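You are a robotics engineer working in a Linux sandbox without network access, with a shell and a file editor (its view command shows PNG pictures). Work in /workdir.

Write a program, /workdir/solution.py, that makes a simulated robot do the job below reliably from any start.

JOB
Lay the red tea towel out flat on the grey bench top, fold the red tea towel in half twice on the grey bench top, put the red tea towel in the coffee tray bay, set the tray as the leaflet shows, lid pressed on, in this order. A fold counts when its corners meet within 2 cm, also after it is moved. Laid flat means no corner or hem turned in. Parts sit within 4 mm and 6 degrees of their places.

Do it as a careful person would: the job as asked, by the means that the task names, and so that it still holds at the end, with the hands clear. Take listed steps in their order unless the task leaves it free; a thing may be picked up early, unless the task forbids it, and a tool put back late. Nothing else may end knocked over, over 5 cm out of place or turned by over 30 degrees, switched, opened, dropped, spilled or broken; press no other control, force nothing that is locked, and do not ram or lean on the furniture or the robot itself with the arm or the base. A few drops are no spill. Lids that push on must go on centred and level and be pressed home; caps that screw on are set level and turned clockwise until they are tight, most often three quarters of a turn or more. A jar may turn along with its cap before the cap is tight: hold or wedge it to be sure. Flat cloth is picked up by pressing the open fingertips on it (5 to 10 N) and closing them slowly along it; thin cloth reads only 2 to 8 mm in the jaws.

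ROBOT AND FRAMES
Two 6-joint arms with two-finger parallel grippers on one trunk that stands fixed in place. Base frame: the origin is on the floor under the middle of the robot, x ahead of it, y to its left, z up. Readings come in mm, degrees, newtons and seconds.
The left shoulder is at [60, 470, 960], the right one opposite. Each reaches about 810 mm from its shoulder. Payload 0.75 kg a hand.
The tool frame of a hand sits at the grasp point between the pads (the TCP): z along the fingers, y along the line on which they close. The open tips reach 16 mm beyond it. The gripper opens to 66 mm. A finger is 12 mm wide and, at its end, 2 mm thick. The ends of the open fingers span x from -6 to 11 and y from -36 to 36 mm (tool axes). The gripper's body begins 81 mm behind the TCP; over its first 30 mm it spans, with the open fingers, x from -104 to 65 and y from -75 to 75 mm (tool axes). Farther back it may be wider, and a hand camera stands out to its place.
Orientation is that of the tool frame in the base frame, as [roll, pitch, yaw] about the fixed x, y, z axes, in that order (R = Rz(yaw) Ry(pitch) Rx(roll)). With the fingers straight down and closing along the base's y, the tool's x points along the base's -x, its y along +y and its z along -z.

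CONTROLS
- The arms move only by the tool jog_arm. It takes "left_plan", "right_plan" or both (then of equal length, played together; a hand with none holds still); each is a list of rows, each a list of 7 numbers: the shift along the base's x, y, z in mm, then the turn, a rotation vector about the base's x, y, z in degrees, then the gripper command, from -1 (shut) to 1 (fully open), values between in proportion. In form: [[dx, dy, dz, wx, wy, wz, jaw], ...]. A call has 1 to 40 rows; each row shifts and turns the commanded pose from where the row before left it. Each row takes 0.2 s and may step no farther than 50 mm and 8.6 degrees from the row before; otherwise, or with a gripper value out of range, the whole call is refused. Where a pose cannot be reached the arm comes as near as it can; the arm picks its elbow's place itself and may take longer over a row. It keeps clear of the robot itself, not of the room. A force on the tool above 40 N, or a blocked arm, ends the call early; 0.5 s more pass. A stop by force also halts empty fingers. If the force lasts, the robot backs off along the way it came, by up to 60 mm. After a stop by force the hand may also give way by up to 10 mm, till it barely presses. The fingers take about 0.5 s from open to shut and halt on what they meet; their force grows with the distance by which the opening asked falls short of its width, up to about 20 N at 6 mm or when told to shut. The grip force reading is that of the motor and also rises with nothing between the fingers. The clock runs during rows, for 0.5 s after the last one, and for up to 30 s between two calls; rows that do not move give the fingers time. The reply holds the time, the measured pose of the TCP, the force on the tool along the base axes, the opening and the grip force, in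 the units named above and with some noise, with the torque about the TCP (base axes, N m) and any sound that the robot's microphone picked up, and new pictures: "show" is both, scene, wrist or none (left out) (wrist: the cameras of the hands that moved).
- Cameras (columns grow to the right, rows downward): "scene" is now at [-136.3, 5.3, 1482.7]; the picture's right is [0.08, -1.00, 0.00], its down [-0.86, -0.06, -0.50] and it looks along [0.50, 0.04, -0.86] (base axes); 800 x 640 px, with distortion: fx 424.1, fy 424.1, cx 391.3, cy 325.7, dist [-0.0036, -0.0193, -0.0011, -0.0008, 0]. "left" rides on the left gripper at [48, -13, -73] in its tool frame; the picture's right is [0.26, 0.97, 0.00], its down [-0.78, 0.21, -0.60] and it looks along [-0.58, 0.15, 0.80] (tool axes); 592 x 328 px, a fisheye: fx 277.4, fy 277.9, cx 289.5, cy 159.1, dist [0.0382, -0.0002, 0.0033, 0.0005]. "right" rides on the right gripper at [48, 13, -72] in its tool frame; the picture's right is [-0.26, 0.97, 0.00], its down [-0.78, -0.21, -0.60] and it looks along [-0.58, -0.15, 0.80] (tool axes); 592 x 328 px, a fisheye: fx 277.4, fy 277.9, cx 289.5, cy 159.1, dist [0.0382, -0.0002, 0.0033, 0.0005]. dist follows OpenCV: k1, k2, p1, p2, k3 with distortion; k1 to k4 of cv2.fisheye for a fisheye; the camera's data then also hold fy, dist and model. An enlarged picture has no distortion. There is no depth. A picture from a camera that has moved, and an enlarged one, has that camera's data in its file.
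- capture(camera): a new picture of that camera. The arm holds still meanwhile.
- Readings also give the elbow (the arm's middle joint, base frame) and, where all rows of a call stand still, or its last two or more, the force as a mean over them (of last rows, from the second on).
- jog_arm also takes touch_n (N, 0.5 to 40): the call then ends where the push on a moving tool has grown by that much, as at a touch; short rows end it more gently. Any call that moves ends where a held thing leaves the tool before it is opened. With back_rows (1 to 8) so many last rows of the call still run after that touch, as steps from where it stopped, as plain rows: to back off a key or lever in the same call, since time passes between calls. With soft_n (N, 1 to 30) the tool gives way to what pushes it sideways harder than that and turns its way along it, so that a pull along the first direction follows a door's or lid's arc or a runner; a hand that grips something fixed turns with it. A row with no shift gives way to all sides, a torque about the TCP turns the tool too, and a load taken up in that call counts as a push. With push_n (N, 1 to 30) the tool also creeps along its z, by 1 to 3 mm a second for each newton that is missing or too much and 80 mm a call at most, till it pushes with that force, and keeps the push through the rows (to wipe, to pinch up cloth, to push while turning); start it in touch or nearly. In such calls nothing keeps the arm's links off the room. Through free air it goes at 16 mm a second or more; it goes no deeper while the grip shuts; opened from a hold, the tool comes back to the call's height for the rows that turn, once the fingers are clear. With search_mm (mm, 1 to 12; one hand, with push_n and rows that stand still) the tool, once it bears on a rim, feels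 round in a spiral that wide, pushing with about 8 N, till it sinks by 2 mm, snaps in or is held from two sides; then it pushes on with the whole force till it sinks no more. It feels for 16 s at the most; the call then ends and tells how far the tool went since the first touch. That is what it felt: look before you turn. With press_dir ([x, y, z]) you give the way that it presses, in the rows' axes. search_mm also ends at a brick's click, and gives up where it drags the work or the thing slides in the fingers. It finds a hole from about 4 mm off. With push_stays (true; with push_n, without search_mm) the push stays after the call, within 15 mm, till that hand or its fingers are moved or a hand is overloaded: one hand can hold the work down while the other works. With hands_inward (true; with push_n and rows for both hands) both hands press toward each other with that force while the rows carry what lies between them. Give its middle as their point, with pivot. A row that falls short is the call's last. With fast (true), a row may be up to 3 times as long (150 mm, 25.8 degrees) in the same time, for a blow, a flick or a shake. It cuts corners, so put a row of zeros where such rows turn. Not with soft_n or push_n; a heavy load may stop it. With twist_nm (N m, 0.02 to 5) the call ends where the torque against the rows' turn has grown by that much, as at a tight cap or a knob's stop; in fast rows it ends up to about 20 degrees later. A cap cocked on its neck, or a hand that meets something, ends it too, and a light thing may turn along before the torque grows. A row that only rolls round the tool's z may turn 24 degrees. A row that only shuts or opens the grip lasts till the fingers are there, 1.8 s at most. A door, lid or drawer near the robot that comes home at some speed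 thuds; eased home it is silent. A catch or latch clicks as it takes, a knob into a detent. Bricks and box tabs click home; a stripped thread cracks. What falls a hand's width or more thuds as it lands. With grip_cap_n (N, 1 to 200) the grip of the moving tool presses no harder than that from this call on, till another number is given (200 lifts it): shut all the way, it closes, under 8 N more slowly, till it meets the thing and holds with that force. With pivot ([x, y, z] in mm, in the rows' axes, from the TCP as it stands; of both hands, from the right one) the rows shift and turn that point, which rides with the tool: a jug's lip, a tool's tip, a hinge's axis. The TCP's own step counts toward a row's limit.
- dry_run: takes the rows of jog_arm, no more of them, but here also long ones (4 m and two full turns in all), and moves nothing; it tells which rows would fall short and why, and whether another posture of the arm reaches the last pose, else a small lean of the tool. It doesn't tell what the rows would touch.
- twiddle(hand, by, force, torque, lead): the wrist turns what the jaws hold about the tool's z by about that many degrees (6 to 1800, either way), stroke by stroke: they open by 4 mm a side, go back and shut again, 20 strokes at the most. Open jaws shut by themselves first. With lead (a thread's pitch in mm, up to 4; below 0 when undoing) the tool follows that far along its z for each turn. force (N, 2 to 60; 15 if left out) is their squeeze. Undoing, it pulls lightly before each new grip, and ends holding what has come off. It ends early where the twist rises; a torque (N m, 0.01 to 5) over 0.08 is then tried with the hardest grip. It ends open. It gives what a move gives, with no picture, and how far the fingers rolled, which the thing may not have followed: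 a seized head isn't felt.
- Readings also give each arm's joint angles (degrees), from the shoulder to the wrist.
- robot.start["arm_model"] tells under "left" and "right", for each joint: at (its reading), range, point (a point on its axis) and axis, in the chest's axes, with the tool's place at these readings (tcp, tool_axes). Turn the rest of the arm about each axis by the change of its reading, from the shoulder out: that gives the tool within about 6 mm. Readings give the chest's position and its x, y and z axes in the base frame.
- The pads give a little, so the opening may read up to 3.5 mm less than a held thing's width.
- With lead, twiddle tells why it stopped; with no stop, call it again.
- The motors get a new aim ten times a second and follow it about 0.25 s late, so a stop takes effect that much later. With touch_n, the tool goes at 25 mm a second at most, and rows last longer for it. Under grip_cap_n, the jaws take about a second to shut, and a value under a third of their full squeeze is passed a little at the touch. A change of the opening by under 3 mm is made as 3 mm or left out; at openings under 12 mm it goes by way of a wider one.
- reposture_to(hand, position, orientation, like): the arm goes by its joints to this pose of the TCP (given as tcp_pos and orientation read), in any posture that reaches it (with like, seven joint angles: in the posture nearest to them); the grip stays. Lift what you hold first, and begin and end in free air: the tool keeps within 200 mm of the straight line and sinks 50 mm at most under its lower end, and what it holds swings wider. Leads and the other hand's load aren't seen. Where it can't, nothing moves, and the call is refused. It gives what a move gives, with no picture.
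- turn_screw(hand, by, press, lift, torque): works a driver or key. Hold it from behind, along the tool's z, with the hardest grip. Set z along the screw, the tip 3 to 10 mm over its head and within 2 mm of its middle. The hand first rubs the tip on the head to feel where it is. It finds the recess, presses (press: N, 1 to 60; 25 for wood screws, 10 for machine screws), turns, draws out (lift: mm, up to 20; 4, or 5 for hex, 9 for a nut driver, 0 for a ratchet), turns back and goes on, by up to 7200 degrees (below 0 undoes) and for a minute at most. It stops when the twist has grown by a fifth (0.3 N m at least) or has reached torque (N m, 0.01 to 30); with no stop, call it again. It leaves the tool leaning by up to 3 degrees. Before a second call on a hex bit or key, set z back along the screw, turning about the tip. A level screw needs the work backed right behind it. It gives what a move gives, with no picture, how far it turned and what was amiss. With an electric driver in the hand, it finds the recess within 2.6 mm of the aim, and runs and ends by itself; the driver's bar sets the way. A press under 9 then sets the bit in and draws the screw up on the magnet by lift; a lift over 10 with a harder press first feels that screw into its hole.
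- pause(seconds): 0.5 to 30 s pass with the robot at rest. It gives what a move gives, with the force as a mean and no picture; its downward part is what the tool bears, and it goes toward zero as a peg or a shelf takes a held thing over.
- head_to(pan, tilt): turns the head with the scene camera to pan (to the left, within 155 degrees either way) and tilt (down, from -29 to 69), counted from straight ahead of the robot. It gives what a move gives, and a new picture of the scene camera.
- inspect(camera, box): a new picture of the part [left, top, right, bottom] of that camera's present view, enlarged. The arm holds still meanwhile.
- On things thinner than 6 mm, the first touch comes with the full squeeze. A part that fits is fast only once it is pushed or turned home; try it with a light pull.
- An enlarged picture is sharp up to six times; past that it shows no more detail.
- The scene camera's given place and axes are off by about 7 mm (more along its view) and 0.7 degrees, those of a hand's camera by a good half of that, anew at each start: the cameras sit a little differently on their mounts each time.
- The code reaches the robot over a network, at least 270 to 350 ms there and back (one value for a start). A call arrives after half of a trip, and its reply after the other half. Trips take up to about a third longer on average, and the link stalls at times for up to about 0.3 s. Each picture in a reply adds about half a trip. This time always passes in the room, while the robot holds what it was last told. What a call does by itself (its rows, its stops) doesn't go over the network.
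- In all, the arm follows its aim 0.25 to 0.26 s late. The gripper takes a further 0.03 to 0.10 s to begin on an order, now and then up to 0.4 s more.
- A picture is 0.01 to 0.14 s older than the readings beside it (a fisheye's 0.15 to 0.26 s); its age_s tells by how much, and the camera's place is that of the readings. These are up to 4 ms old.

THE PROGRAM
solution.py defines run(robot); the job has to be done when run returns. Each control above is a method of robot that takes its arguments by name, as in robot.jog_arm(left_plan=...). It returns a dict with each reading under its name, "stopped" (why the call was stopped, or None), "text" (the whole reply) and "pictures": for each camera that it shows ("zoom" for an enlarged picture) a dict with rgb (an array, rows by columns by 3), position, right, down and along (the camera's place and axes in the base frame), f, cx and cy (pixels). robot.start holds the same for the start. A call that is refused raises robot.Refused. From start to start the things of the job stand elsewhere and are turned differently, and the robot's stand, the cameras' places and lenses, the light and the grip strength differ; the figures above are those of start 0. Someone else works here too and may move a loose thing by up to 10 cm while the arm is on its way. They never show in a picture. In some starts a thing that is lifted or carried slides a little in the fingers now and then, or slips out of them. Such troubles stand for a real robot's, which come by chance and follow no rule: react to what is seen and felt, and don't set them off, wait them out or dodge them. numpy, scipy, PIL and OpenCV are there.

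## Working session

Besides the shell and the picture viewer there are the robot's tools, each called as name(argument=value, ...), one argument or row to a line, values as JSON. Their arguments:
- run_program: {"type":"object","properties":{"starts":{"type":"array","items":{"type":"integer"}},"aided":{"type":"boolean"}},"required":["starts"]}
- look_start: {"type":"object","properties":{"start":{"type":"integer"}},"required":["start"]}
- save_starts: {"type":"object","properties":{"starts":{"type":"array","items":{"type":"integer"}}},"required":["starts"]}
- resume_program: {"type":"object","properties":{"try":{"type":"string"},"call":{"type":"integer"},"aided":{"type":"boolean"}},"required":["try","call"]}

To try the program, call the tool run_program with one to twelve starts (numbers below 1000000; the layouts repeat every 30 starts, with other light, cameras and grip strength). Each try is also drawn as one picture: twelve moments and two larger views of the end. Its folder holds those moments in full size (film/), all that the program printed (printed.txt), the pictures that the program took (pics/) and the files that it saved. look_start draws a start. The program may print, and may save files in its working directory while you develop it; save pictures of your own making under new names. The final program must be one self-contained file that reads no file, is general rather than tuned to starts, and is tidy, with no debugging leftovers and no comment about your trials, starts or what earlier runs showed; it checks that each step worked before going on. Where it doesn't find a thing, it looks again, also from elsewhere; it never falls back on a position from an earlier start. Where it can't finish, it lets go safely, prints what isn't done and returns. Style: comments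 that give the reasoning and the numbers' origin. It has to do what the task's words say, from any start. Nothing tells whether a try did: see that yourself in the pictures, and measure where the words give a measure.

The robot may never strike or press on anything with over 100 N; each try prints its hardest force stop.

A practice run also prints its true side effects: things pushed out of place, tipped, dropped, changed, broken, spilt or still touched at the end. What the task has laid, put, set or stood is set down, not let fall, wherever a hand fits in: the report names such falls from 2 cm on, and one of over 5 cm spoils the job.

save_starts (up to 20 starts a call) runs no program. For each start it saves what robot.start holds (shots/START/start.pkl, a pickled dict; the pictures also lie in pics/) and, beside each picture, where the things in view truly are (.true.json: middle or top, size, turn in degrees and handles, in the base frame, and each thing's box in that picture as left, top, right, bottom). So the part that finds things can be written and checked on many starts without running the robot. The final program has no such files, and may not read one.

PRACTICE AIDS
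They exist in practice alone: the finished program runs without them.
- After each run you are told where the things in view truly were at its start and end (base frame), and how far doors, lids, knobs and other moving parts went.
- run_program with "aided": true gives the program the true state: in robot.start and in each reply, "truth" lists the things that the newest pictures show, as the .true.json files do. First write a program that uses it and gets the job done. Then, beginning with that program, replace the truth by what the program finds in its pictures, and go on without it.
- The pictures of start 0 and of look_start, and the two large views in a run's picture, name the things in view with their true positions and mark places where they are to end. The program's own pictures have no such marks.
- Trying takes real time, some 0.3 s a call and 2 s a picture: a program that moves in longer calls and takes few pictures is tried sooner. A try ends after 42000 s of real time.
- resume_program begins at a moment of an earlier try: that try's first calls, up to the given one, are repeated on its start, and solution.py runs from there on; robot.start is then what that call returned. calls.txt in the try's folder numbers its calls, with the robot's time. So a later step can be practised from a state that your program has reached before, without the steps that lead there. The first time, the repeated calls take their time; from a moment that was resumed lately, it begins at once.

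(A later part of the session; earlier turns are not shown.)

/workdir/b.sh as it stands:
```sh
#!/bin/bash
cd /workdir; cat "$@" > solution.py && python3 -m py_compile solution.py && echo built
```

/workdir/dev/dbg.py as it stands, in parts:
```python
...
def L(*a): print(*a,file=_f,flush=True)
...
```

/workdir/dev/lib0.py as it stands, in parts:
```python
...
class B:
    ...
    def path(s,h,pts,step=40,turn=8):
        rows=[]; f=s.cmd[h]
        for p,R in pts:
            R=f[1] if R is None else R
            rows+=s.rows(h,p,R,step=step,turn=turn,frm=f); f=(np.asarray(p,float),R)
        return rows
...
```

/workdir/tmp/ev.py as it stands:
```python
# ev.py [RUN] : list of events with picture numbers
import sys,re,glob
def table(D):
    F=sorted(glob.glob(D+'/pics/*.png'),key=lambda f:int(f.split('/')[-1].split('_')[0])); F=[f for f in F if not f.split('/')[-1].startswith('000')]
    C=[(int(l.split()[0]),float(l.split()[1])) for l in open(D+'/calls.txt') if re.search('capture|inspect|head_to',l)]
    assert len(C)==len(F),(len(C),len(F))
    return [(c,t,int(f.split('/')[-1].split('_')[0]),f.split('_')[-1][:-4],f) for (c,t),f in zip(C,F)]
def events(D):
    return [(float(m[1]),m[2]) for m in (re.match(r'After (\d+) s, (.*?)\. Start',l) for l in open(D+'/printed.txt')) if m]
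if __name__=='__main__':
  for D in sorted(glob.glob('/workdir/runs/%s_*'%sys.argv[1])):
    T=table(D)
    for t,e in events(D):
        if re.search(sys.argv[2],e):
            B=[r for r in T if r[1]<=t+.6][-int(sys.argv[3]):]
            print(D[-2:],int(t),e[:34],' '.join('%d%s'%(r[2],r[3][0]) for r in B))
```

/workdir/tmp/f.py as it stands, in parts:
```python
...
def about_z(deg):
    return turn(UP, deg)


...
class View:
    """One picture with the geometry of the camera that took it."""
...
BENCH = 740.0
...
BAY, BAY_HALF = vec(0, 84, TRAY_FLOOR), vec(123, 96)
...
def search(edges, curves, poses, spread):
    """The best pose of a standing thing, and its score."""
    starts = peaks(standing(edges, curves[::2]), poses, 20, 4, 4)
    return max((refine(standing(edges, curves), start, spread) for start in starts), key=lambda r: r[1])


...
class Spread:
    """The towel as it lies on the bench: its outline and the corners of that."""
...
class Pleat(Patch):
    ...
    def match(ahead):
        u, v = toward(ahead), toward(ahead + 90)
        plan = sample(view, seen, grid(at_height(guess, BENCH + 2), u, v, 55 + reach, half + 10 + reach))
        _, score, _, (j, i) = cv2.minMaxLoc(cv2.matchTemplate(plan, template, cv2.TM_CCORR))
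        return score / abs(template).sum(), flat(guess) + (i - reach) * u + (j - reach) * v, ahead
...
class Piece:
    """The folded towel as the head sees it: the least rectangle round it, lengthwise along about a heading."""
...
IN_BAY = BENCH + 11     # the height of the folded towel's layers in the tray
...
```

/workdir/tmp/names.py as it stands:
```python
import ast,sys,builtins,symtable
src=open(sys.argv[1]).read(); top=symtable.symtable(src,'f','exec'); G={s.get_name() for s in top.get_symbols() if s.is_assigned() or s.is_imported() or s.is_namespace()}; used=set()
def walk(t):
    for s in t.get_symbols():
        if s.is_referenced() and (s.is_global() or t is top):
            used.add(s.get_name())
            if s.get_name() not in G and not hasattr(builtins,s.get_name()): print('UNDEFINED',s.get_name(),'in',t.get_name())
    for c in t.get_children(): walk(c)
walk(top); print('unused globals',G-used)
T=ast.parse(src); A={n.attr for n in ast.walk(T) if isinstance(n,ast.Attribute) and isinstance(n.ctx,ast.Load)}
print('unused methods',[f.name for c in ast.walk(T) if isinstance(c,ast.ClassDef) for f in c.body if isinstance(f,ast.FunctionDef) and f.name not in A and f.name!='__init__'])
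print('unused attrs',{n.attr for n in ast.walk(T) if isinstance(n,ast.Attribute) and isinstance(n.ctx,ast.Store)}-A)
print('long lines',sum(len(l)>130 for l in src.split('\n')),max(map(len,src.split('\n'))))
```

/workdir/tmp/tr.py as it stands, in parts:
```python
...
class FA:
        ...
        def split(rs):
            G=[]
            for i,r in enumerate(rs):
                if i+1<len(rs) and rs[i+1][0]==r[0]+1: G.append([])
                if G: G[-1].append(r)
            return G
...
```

```bash
cd /workdir; cat > tmp/lw.py <<'E'
import sys,glob,json,cv2,numpy as np,pickle
sys.path.insert(0,'/workdir/tmp')
from f import *
from ev import table
def load(p):
    j=json.load(open(p[:-4]+'.json')); j['rgb']=cv2.imread(p)[...,::-1]; return View(j)
out=[]
for run in sys.argv[1:]:
  for D in sorted(glob.glob('/workdir/runs/%s_*'%run)):
    try: T=table(D); L=open(D+'/log.txt').read().split('\n')
    except Exception: continue
    for i,l in enumerate(L):
        m=re.match(r'(\d+) (FOLD2 t=\d+|BAY) UV (.*) top',l)
        if not m: continue
        C=np.array([c.split() for c in re.findall(r'\((.*?)\)',m[3])],float); bay=m[2]=='BAY'
        h=re.search(r'\] (\S+) ',L[i-1]); 
        if not h: continue
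        f=[r for r in T if r[0]<=int(m[1])][-1][4]; v=load(f)
        pc=Piece(Spread(v,IN_BAY if bay else BENCH+2),float(h[1]))
        ch=[re.search(r'CHECK (\d+) true.*\) (.*)',x) for x in L[i+1:i+(9 if bay else 3)]]; ch=[c.groups() for c in ch if c]
        out.append((run+':'+D[-2:],bay,C,pc.spread.ring,pc.ahead,pc.length,pc.width,ch,f))
pickle.dump(out,open('/workdir/tmp/lw.pkl','wb')); print(len(out))
E
python3 tmp/lw.py 169 170 171 173 174 175 177 178; cat > tmp/lw2.py <<'E'
import sys,pickle; sys.path.insert(0,'/workdir/tmp')
from f import *
for B in (0,1):
  print('bay' if B else 'bench')
  for n,bay,C,ring,ahead,ln,wd,ch,f in pickle.load(open('/workdir/tmp/lw.pkl','rb')):
    g=np.linalg.norm(C[:,None]-C,axis=2).max()
    if bay!=B or g>41: continue
    P=(ring@about_z(ahead))[:,:2]; hi=np.percentile(P[:,0],97); lo=np.percentile(P[:,1],3)
    w=[np.ptp(P[abs(P[:,0]-hi+d)<4,1])-147.5 for d in (25,40,60,150)]
    l=[np.ptp(P[abs(P[:,1]-lo-d)<4,0])-196 for d in (25,40)]
    print(n,'true %2.0f (%2.0f %2.0f)'%(g,*np.ptp(C[:,:2],axis=0)),'w %2.0f |'%(wd-147.5),*['%2.0f'%x for x in w],' l %2.0f |'%(ln-196),*['%2.0f'%x for x in l],' seen',*['%s:%d,%d'%(c[0],*np.array([e.split(',') for e in c[1].split()],float).max(0)) for c in ch])
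E
python3 tmp/lw2.py
```

```text
73
bench
169:29 true 22 (18 13) w 12 |  4  4  6 11  l  3 |  7  2  seen 22:14,15
169:31 true 14 (11 12) w 11 |  8  8  7  9  l 11 | 10 10  seen 16:7,14
169:34 true 27 (24 12) w 13 | 11 12 11 10  l 13 | 13 12  seen
169:37 true 23 (21 17) w 10 |  2  1  1  7  l  5 |  6  5  seen 26:21,14
169:38 true 17 (12 11) w 16 | 10 12 14 14  l  7 |  7  6  seen 17:2,16
169:39 true 23 (19 12) w  7 |  2  2  2  2  l  3 |  4  3  seen 24:18,15
170:41 true 14 (13  6) w  8 |  4  4  5  6  l  1 | -1 -0  seen 12:11,6
170:42 true 18 (14 14) w 13 | -1 -0  2  9  l  4 |  5  4  seen 19:12,14
170:44 true 13 ( 9 11) w 13 |  4  5  5 11  l  4 |  2  2  seen 11:8,10
170:45 true  9 ( 8  4) w  9 |  2  2  2  7  l  1 |  1 -0  seen 7:7,5
170:49 true 14 (12  9) w  8 | -2 -0  1  7  l  3 |  5  3  seen 12:7,10
170:50 true 26 (22 16) w 14 | 14 12 13  9  l  2 |  1  1  seen 25:20,15
170:50 true 14 (13  3) w 11 |  6  7  8  8  l  0 | -2 -1  seen 12:11,5
170:51 true 14 (13  9) w 20 | 14 17 19 16  l -1 |  2 -3  seen 16:12,11
170:52 true 11 (10  5) w 12 |  4  5  6 10  l  5 |  4  5  seen 11:10,8
175:65 true 22 (21  6) w 12 |  5  6  7 10  l  7 |  8  5  seen 15:12,9
175:67 true 21 (16 17) w  9 | -2 -2  0  6  l  5 |  6  5  seen 22:14,16
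175:74 true 38 (18 36) w 13 | 13 10  5  7  l  1 |  1  1  seen 40:17,35
175:74 true 21 (10 20) w 10 |  3  3  3  8  l  4 |  4  5  seen 18:10,17
175:77 true 15 ( 9 15) w 11 | 10  7  6  4  l  2 |  2  2  seen 15:2,15
177:82 true 25 (22 10) w 14 | 11 11 11  8  l  5 |  7  4  seen 21:11,17
177:84 true 16 (10 13) w 19 | 16 16 18 12  l  3 |  1  1  seen 18:11,15
177:87 true 15 (11 15) w 14 | 13 13 13  9  l  4 |  3  2  seen 13:4,12
177:88 true 34 (27 14) w 14 |  3  4  7  9  l  5 |  4  4  seen 58:45,45
177:89 true 38 ( 6 38) w 29 | 31 30 28 16  l  7 |  2  3  seen 4:6,0
178:00 true 24 (19 17) w 17 | 15 15 17 15  l  6 |  7  6  seen 4:1,4
178:01 true 21 (13 16) w 18 | 18 17 17 13  l  4 |  2  2  seen 22:15,17
178:02 true 40 (25 35) w 27 | 29 28 25 12  l  2 |  2  2  seen 41:26,31
178:02 true 40 (28 28) w 24 | 22 25 23 11  l  6 |  6  5  seen 40:29,27
178:91 true 16 ( 7 15) w 17 | 17 16 16 12  l  4 |  4  4  seen 14:11,11
178:93 true 31 (16 26) w 22 | 25 22 21 13  l  7 |  8  8  seen 18:19,6
178:94 true 19 ( 6 18) w 16 | 16 16 17 12  l  6 |  5  3  seen 5:3,4
178:94 true 25 (17 24) w 21 | 25 20 18 12  l  8 |  8  8  seen 19:16,11
178:95 true 14 ( 8 14) w 15 | 16 15 14  8  l  4 |  0  0  seen 12:7,12
178:97 true 35 (29 20) w 17 | 18 18 16  9  l  7 |  6  6  seen 34:28,19
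178:97 true 11 ( 4 11) w 13 | 12 11 11 11  l  3 | -0  0  seen 9:5,7
178:98 true 24 (21 18) w 19 | 20 20 19 12  l  7 |  8  7  seen 18:15,8
178:99 true 12 ( 8  8) w  9 |  6  7  7  7  l  4 |  5  3  seen 11:8,9
178:99 true 23 (14 19) w 13 | 11 12 12  9  l  5 |  4  5  seen 23:16,19
bay
169:31 true 18 (18  8) w 14 | 13 10  7  2  l  4 |  1  1  seen 23:18,13 35:-35,0 59:-59,0 49:-45,20 47:-45,15
169:37 true 27 (17 26) w 20 | 23 19 17 -19  l -9 | -65 -33  seen 35:19,29 35:-35,0 59:-59,0 49:-45,20 47:-45,15
169:38 true 17 (15  8) w 13 | 12 11  8 -0  l 14 |  8  8  seen 32:19,25
169:38 true 35 (27 23) w 17 | 16 17 16  6  l 12 |  8  8  seen 32:19,25 35:-35,0 59:-59,0 49:-45,20 47:-45,15
169:39 true 16 (15 13) w 13 | 14  9  5  1  l  6 |  7  6  seen
169:39 true 22 (18 13) w 14 | 12 12 11  9  l  7 |  7  6  seen 28:20,18 35:-35,0
169:39 true 23 (17 15) w 10 | 11  9  6  5  l  6 |  4  5  seen 28:20,18 35:-35,0 59:-59,0 49:-45,20 47:-45,15
170:41 true 13 (10  7) w  5 |  1 -0 -1 -3  l -2 | -3 -2  seen 8:6,6 8:7,5
170:42 true 15 (14 12) w 14 | 16 11  5 -2  l  6 |  7  5  seen 18:11,14 18:16,12
170:44 true  7 ( 6  5) w 11 | 10  5  1 -4  l  1 |  1 -0  seen 10:5,9 8:7,6
170:45 true 13 (11  6) w  5 |  5  5  3 -3  l  1 | -0 -2  seen 15:9,14 16:13,11
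170:51 true 13 (12  9) w 10 |  9  9  8 -2  l -4 | -4 -4  seen 13:11,8 14:11,9
170:52 true 17 (16  9) w  5 |  3  2  4 -5  l  1 |  2  2  seen 15:12,12 20:19,9
175:65 true 22 (21  7) w 10 | 11  5  3 -1  l  3 |  6  3  seen 18:17,7
175:77 true 16 ( 9 15) w  9 |  6  7  6 -3  l -4 | -11 -5  seen 12:1,14 20:11,18
177:82 true 26 (19 19) w 15 | 16 14  9 -3  l  4 |  8  2  seen 25:13,20
177:84 true 12 ( 9  7) w  8 |  8  5  2 -2  l -1 |  1 -1  seen 12:6,10 13:10,9
177:87 true  8 ( 4  7) w 12 | 10  8  7 -0  l  0 |  0 -2  seen 8:1,7 6:3,4
178:00 true 18 (14 11) w 10 | 12  9  8 -1  l -1 | -1 -1  seen 4:0,4 12:12,4
178:91 true  7 ( 4  4) w  3 |  2  0  2 -2  l -1 | -0 -1  seen 2:0,3 3:1,3
178:93 true 24 (15 18) w 11 | 13 11  9  3  l  4 |  4  5  seen 15:18,3 15:13,7
178:94 true 17 ( 4 17) w 19 | 16 14 12  7  l  4 |  3  2  seen
178:95 true  6 ( 5  4) w 10 | 10 10  6  1  l  2 |  3  1  seen 10:6,9 8:5,7
178:97 true 13 ( 4 12) w  9 | 10  8  7 -1  l  4 |  4  3  seen 3:3,1 12:8,10
178:98 true 19 (17 15) w 12 | 14 12 11  0  l  3 |  4  2  seen 27:27,8
178:99 true 14 ( 2 14) w 21 | 18 16 12  5  l  2 |  1 -1  seen 4:2,4
```

```bash
cd /workdir && ls dev && wc -l dev/{head,core,fit,things,see,cloth,spread,fold,crock,main}.py && cat bp.sh final.sh && cat dev/fold.py
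```

```text
cloth.py
cloth_136.py
cloth_163.py
cloth_164.py
cloth_165.py
cloth_167.py
cloth_168.py
cloth_169.py
cloth_170.py
cloth_171.py
cloth_172.py
cloth_175.py
cloth_177.py
cloth_178.py
core.py
core_172.py
core_175.py
crock.py
crock_170.py
crock_171.py
crock_172.py
crock_175.py
dbg.py
e.py
e1.py
e10.py
e11.py
e12.py
e13.py
e14.py
e15.py
e16.py
e17.py
e18.py
e19.py
e2.py
e3.py
e4.py
e5.py
e6.py
e7.py
e8.py
e9.py
e_play.py
e_x.py
fit.py
fold.py
fold_136.py
fold_163.py
fold_165.py
fold_167.py
fold_168.py
fold_169.py
fold_170.py
fold_171.py
fold_172.py
fold_175.py
fold_177.py
fold_178.py
fold_flip.py
fold_margin.py
fold_tent.py
head.py
lay.py
lib0.py
m1.py
m2.py
m3.py
m4.py
main.py
main_170.py
main_171.py
main_172.py
main_175.py
old166
params.py
pinch.py
see.py
see_168.py
see_169.py
see_170.py
see_172.py
see_175.py
see_177.py
see_178.py
sites.py
spread.py
spread_164.py
spread_165.py
spread_167.py
spread_168.py
spread_169.py
spread_170.py
spread_171.py
spread_172.py
spread_175.py
spread_177.py
spread_178.py
things.py
things_170.py
things_171.py
things_172.py
things_175.py
towel.py
towel_old.py
vis.py
wrap.py
     5 dev/head.py
   403 dev/core.py
   155 dev/fit.py
   129 dev/things.py
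   306 dev/see.py
   340 dev/cloth.py
   296 dev/spread.py
   302 dev/fold.py
   341 dev/crock.py
    61 dev/main.py
  2338 total
cd /workdir; echo "PARAMS=dict($2)" > dev/params.py; ./b.sh dev/core.py dev/fit.py dev/things.py dev/see.py dev/cloth.py dev/spread.py dev/fold.py dev/crock.py dev/dbg.py dev/sites.py dev/params.py dev/$1.py dev/wrap.py
#!/bin/bash
# builds the final file without debug lines -> $1
cd /workdir; python3 - "$1" <<'P'
import sys
parts=[open('dev/%s.py'%n).read() for n in 'head core fit things see cloth spread fold crock main'.split()]
s=parts[0]+'\n\n\n'.join('\n'.join(l for l in p.split('\n') if not l.rstrip().endswith('#D')).strip('\n') for p in parts[1:])+'\n'
open(sys.argv[1],'w').write(s)
P
python3 -m py_compile $1 && wc $1; python3 tmp/names.py $1
# ---------------------------------------------------------------------------
# Folding
# ---------------------------------------------------------------------------

# The corners have to meet within 20 mm, and a picture tells their distance to about 3.5 mm.
# The checks on the way only sort out folds that are plainly askew; those in the bay have the last word.
GAP, ROUGH_GAP = 16.5, 21
IN_BAY = BENCH + 11     # the height of the folded towel's layers in the tray


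def far_corners(bot, hems, guess, ahead, width):
    """For each hand the corner on which it is to lay its own, and the heading of that end."""
    end, ahead = find_end(bot.zoom(at_height(guess - 50 * toward(ahead), BENCH), 150 + width / 2.5), guess, ahead, width)
    v = toward(ahead + 90)
    return {arm: Hem(end + arm.side * width / 2 * v, -arm.side * v, -toward(ahead), hem.along - 1, 24)
            for arm, hem in hems.items()}, ahead


def come_down(bot, pair, corners, ahead, lean, steps, reach=(0, 20), tied=False):
    """Bring each hand toward its corner by steps of (mm short, height), aiming anew by its own camera between them.

    Close by, the held cloth hides the side hem, so the aim then changes only forward and back.
    `tied` keeps the left hand at its distance beside the right one, for a hem too short to give."""
    Rs = {arm: pair.pose(arm, at_height(corner.corner, BENCH + 22), ahead, lean)[1] for arm, corner in corners.items()}
    for k, (short, height) in enumerate(steps):
        if k:
            for arm, corner in corners.items():
                corner.align(arm.look(), reach)
            L('   aim',*[c.shift[:2] for c in corners.values()],[int(c.along) for c in corners.values()]) #D
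        if tied:
            widening = sum(arm.side * (corner.grasp - arm.tips) for arm, corner in corners.items())
            corners[bot.left].along += widening @ toward(ahead + 90)
        bot.move({arm: [(at_height(corner.grasp - short * toward(ahead), BENCH + height) - Rs[arm] @ TIPS, Rs[arm])]
                  for arm, corner in corners.items()}, step=9)
        keep(*corners)


def roll_crease(bot, corners, mapped, ahead):
    """Edge each hand forward until its end of the crease has rolled to the middle of the cloth.

    A hand holds more or less of the cloth, by 2 cm. The crease tells how much, since it moves on in jumps of 21 mm,
    and for a hold of the usual depth the last jump comes 37 mm short of the corner."""
    u, moving = toward(ahead), list(corners)
    middle = at_height(sum(corner.corner for corner in mapped.values()) / 2 - WIDTH / 2 * u, BENCH)
    view = bot.zoom(middle, 270)
    for hem in mapped.values():     # the lower layer may have slewed by some degrees since the head found its end
        hem.corner = hem.corner + hem.inward * hem_offset(view, at_height(hem.corner + 55 * hem.leg, BENCH + 2), hem.inward, 22)
    o='' #D
    while True:
        for arm in list(moving):
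            short = (corners[arm].grasp - arm.tips) @ u
            o+=' %s%.0f:%d'%(arm.name[0],short,mapped[arm].to_crease(view)) #D
            if mapped[arm].to_crease(view) < WIDTH / 2 + 8 or short < 26:
                corners[arm].depth += np.clip(0.85 * (short - 37), -3, 29)
                moving.remove(arm)
        if not moving:
            L(_n[0],'  roll',o) #D
            return
        if bot.rows({arm: [[*(2 * u), 0, 0, 0, arm.jaw]] * 3 for arm in moving})["stopped"]:
            raise Undone("the fold was hindered")
        view = bot.zoom(middle, 270)


def first_fold(bot, site, sheet):
    """Turn the near long hem over onto the far one. Lifting it also draws the far one within reach."""
    pair, hems = take_near_hem(bot, site, sheet)
    L(_n[0],'HELD 1') #D
    foot = vec(max(285, site.edge + 25), site.middle, BENCH)
    pair.tauten()
    pair.go(*[(foot + vec(x, 0, z), 0, lean) for x, z, lean in ((45, 112, -15), (0, 130, -21), (18, 117, -28))], step=12)
    corners, ahead = far_corners(bot, hems, foot + 195 * AHEAD, 0, LENGTH)
    mapped = {arm: copy.copy(corner) for arm, corner in corners.items()}
    # The upper layer will take the inner way round the second fold and gain 1 cm at the right end, so it goes to the left.
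    corners[bot.right].along += 7
    corners[bot.left].along -= 5
    end = sum(corner.grasp for corner in corners.values()) / 2
    pair.go((at_height(end - 130 * toward(ahead), BENCH + 98), ahead, -35), step=12)
    pair.splay = 0
    come_down(bot, pair, corners, ahead, -35, [(102, 75), (80, 60)], 35)
    roll_crease(bot, corners, mapped, ahead)
    come_down(bot, pair, corners, ahead, -35, [(19, 60), (10, 42), (2, 25)])
    v=bot.zoom(at_height(foot+130*AHEAD,740),270); L('   lowB',*[m.to_crease(v) for m in mapped.values()]) #D
    stroke_off(bot, pair.arms, 30, toward(ahead), [(14, 6), (34, 12), (40, 60)])
    strip = Piece(site.towel(), ahead + 90)
    L('   beyond',*['%.0f'%((strip.corner(a.side,-1)-m.corner)@toward(ahead)) for a,m in mapped.items()]); pf(bot,'FOLD1'); uv(bot,strip.ahead,'  ') #D
    return strip


def end_grip(arm, ahead):
    """The hands lean apart, both with the camera on the left, to fit side by side at the strip's end."""
    return leaning(down(ahead + 90), -arm.side * toward(ahead + 90), 20 if arm.side > 0 else 28)


def strip_place(bot, site):
    """The near end and the heading with most room for the strip, which has to point between leaflet and tray."""
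    leaflet = placed(line((0, -210, 0), (0, 210, 0), 3).reshape(-1, 3), site.leaflet)
    tray = placed(line((-128, -185, 0), (128, -185, 0), 3).reshape(-1, 3), site.tray)

    def room(place):
        near, ahead = vec(*place[:2], 0), place[2]
        left, right = near + WIDTH / 4 * toward(ahead + 90), near - WIDTH / 4 * toward(ahead + 90)
        off = abs(local(np.vstack([leaflet, tray]), place)[:, :2] - (LENGTH / 2, 0)) - (LENGTH / 2, WIDTH / 4)
        gaps = (np.where(off.max(1) > 0, np.hypot(*off.clip(0).T), off.max(1)).min(), left[0] - site.edge, right[0] - 330,
                right[1] - (site.home[1] - 90), 590 - dist(left, bot.left.shoulder), 620 - dist(right, bot.right.shoulder))
        return min(*gaps, 35) - 0.25 * abs(ahead - 38) - 0.05 * dist(near, (345, 0))
    best = max(lattice(range(320, 421, 10), range(-70, 141, 10), range(25, 56, 5)), key=room)
    return vec(*best[:2], 0), best[2]


def slew(bot, site, strip):
    """Turn the strip on the bench until one end points at the robot, where both hands reach it."""
    near, ahead = strip_place(bot, site)
    middle = near + LENGTH / 2 * toward(ahead)

    def spot(arm, t):
        half = LENGTH / 2 - 40 + 3 * (t > 0)    # drawn apart a little, it stays smooth
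        return strip.middle + t * (middle - strip.middle) + arm.side * half * toward(strip.ahead + t * (ahead - strip.ahead))
    drag(bot, {arm: [spot(arm, t) for t in np.linspace(0, 1, 10)] for arm in (bot.left, bot.right)})
    return Piece(site.towel(), ahead)


def holds_two(arm):
    """Unloaded, one layer reads up to 2.3 mm in the jaws and two from 2.7 on. The pads give 0.013 mm for each newton."""
    return holding(arm) and arm.width + 0.013 * arm.bot.now[arm.name + "_grasp_force"] > 2.5


def scoop(arm, hem, R, entry):
    """Take a corner of two layers by its faces: a finger goes under where the hem is raised, and runs along it."""
    R = leaning(R, hem.inward, 45)

    def at(along, depth, z):
        return at_height(hem.corner + along * hem.leg + depth * hem.inward, z) - lower_finger(R), R
    for deeper in (0, 4):
        arm.move(*travel(arm, *at(20, -25, BENCH + 35)), width=FULL_WIDTH, step=45)
        arm.calibrate()
        hem.align(arm.look(), 32)
        arm.go(*at(20, -20, BENCH + 15), width=SCOOP_WIDTH, step=12)
        arm.rows(still(arm, 8), **pressing(3))
        floor = lower_tip(arm)[2]
        hem.align(arm.look(), 20, lambda p: floor)
        arm.move(at(25, -25, floor + 25), at(entry - 4, -20, floor + 25), at(entry - 2, -10, floor + 2), step=8)
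        arm.go(*at(entry, 21 + deeper, floor + 2), step=6, **pressing(2))
        # The corner creeps some 10 mm toward the finger as it rides up on it.
        arm.move(at(entry - 10, 23 + deeper, floor + 5), at(29 + deeper, 19 + deeper, floor + 4), step=5)
        shut_on_lower(arm)
        L(_n[0],'   scoop a%.0f w %.1f f %.0f'%(hem.along,arm.width,arm.bot.now['right_grasp_force'])) #D
        if holds_two(arm):
            return True
        arm.grip(SCOOP_WIDTH)
        arm.go(arm.p - 45 * arm.R[:, 2], step=12)
    return False


def take_strip_end(bot, site, strip):
    """The left hand pinches up the closed corner of the strip's near end, and the right one scoops up the open one."""
    left, right = arms = bot.left, bot.right
    for depth in (28, 32):
        hems = {arm: Hem(corner.point, -arm.side * strip.v, strip.u, 14, depth)
                for arm, corner in zip(arms, strip.spread.quad(strip.ahead))}
        hems[left].rise = 25
        pf(bot,'  SLEWED') #D
        pinch(bot, {left: hems[left]}, {left: end_grip(left, strip.ahead)}, thick=2)
        # The pinch shoves up a ridge across the upper layer, which would draw its corner in.
        left.go(left.p - 14 * strip.u, step=7)
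        hems[right].corner -= 5 * strip.u
        bot.zoom(at_height(hems[right].corner+60*strip.v+30*strip.u,745),170); pf(bot,'  PINCHED') #D
        if scoop(right, hems[right], end_grip(right, strip.ahead), strip.width - 50):
            return hems
        left.go(left.p - 10 * UP, step=8)
        stroke_off(bot, arms, 30, -strip.u, [(30, 3), (36, 50)])
        strip = Piece(site.towel(), strip.ahead)
        pf(bot,'AGAIN') #D
        if strip.gap(bot, [-1], LENGTH) > ROUGH_GAP:
            break
    raise Undone("both layers of the strip's end could not be taken")


def second_fold(bot, site, strip):
    """Turn the strip's near end over onto its far one. Lifting it also draws the far one within reach."""
    left, right = arms = bot.left, bot.right
    hems, ahead, u = take_strip_end(bot, site, strip), strip.ahead, strip.u
    L(_n[0],'HELD 2') #D
    start = at_height((left.tips + right.tips) / 2, BENCH + 55)
    pair = Pair(bot, (left.tips - right.tips) @ strip.v + 4, {arm: end_grip(arm, 0) for arm in arms})
    bot.move({arm: arm.arc(*pair.pose(arm, start + arm.side * pair.span / 2 * strip.v, ahead, 0)) for arm in arms},
             step=10, twist=5)
    held(right,hems[right]) #D
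    # The crease is to lie as near as the head still sees it, and as far right as the hand keeps off the crockery.
    crease = vec(max(300, site.edge + 70), max(site.home[1] - 120, -125), BENCH)
    lift = (15, 110, -7), (66, 175, -13), (30, 150, -18)
    pair.go(*[(crease - back * u + up * UP, ahead, lean) for back, up, lean in lift], step=12)
    corners, ahead = far_corners(bot, hems, crease + LENGTH / 2 * u, ahead, strip.width)
    end, u = sum(corner.grasp for corner in corners.values()) / 2, toward(ahead)
    pair.go(*[(at_height(end - short * u, BENCH + height), ahead, -22) for short, height in ((175, 135), (135, 95))], step=11)
    come_down(bot, pair, corners, ahead, -22, [(100, 70), (80, 60)], 35, tied=True)
    # A double crease rolls on smoothly, and the corner lands as far ahead as the hand's advance and height came to.
    come_down(bot, pair, corners, ahead, -22, [(61, 58), (44, 55), (29, 40), (17, 25)], tied=True)
    bot.zoom(at_height(end-100*u,750),190); uv(bot,ahead,'  ') #D
    whole = holds_two(right)
    for arm in arms:    # the open corner is the one that counts, so it stays held until the other hand has left
        come_down(bot, pair, {arm: corners[arm]}, ahead, -22, [(17, 25)])
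        stroke_off(bot, [arm], 30, u, [(14, 3), (34, 4), (48, 58)])
        uv(bot,ahead,'  ') #D
    packet = Piece(site.towel(), ahead)
    uv(bot,packet.ahead,'FOLD2 t=%d'%bot.clock) #D
    if not whole:
        raise Undone("a layer slipped in the second fold")
    return packet


# ---------------------------------------------------------------------------
# Into the bay
# ---------------------------------------------------------------------------

def sight_bay(bot, site):
    """Hold the empty hand over the bay and find where it truly is there."""
    arm, bay = bot.left, placed(BAY, site.tray)
    sight, R = Sight(arm), down(site.tray[2] + 90)
    arm.move(*travel(arm, at_height(bay + vec(30, 0, 0), 850), R), width=FULL_WIDTH, step=45)
    for _ in range(3):
        sight.look(placed(np.concatenate([TRAY_EDGES, TRAY_FOOT]), site.tray), bay)
        if sight.sure:
            return sight.offset
    return np.zeros(3)


def shove(bot, site, packet):
    """Draw the packet by its closed corner to the tray's side. It swings round as it goes, to trail that corner."""
    site.see_tray()
    start = packet.corner(-1, 1) + 35 * packet.u - 32 * packet.v
    goal = flat(placed(vec(70, -305, 0), site.tray))    # this leaves 7 cm for a finger between that corner and the wall
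    while goal[0] > 505 or dist(goal, bot.left.shoulder) > 565:     # as far as an upright pinch reaches
        goal -= 5 * toward(-10)
    bend = vec(start[0], 0.65 * start[1] + 0.35 * goal[1], 0)
    drag(bot, {bot.left: [*np.linspace(start, bend, 4)[:3], *np.linspace(bend, goal - vec(10, 50, 0), 6), goal]})
    return Piece(site.towel(), -65)


def tow_in(bot, site, packet):
    """Tow the packet over the rim by its closed corner. Hanging, it would fall open; trailing, its layers stay as they lie."""
    uv(bot,packet.ahead,'SHOVED') #D
    arm, bay, along = bot.left, placed(BAY, site.tray) - flat(sight_bay(bot, site)), site.tray[2]
    hem = Hem(packet.corner(-1, 1), -packet.v, packet.u, 12, 29)
    pinch(bot, {arm: hem}, {arm: upright(arm, hem.spot, packet.u, side=packet.ahead + 90)}, thick=2.5, tries=5)
    L(_n[0],'HELD 3'); bot.call('capture',camera='scene'); uv(bot,packet.ahead,'  ') #D

    def over(x, y, z, spine):
        return reaching(arm, at_height(bay + about_z(along) @ vec(x, y, 0), BENCH + z), down(along + spine + 90))
    # The way runs along the far wall and then the left one, and the hand turns as the trailing packet does.
    x, y, _ = about_z(-along) @ (arm.tips - bay)
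    arm.move(over(x, y + 30, 65, packet.ahead), over(85, -160, 65, -55), over(85, 0, 65, -53), step=14)
    arm.move(over(75, 50, 65, -49), over(40, 75, 65, -39), over(-30, 76, 55, -18), over(-60, 70, 42, -8),
             over(-81, 64, 32, 0), step=10)
    bot.zoom(bay,200); uv(bot,0,'  in') #D
    arm.go(*over(-78, 61, 24, 0), step=6)
    arm.grip(24)
    bot.call("pause", seconds=0.5)
    arm.go(arm.p + 60 * UP, step=10)
    park(bot, arm)


def in_bay(bot, site):
    """The packet as it lies in the bay. A corner that leans on the wall shows up to 12 mm beyond the bay's floor."""
    site.see_tray()
    bay, along = placed(BAY, site.tray), site.tray[2]
    packet = Piece(Spread(bot.zoom(bay, 230), IN_BAY), along)
    uv(bot,packet.ahead,'BAY'); pf(bot,'BAYED'); L('   ends',*[((packet.corner(1, side) - bay) @ about_z(along))[:2] for side in (1, -1)]) #D
    if any((abs((packet.corner(1, side) - bay) @ about_z(along))[:2] > BAY_HALF + 12).any() for side in (1, -1)):
        raise Undone("the towel does not lie in the bay")
    return packet


def gap_from_close(bot, packet):
    """The head misses hems that face away from it, so the left hand looks at the open corner from the other side."""
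    arm, u, v, side = bot.left, -packet.u, packet.v, packet.ahead - 52
    spot = at_height(packet.corner(1, -1) + 20 * (u + v), IN_BAY)
    in_sight = vec(-63, 16, 80)     # in tool axes, 19 cm along the camera's view
    R = leaning(down(side), toward(side), 18)
    R = reaching(arm, spot + R @ (TIPS - in_sight) + 15 * toward(arm.bearing(spot)), R)[1]
    arm.move(*travel(arm, spot - R @ in_sight, R), width=FULL_WIDTH, step=45)
    ring = Spread(arm.look(), IN_BAY).ring
    spot += np.clip(ring[np.argmin(ring @ (u + v))] + 20 * (u + v) - spot, -30, 30)
    arm.go(spot - R @ in_sight, R)
    view = arm.zoom(spot, 170)
    park(bot, arm)
    return stagger(view, u, v, IN_BAY, reach=36, least=16)


def bring_tray_back(bot, site):
    """Each hand draws the tray as far as it reaches. It stops 12 mm short, for the finger between it and the board."""
    aim = goal = site.home[1] + 12
    for _ in range(7):
        arm = bot.left if site.tray[1] > 230 else bot.right
        site.pull_tray(arm, -1, 185 if arm is bot.left else aim)
        park(bot, arm)
        site.see_tray()
        if dist(site.tray, site.home) < 30:
            return
        if abs(site.tray[1] - goal) < 50:   # so much the hand is off its reading here
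            aim += 0.7 * (goal - site.tray[1])
    if dist(site.tray, site.home) > 45:     # the job allows 50
        raise Undone("the tray would not slide back")
```

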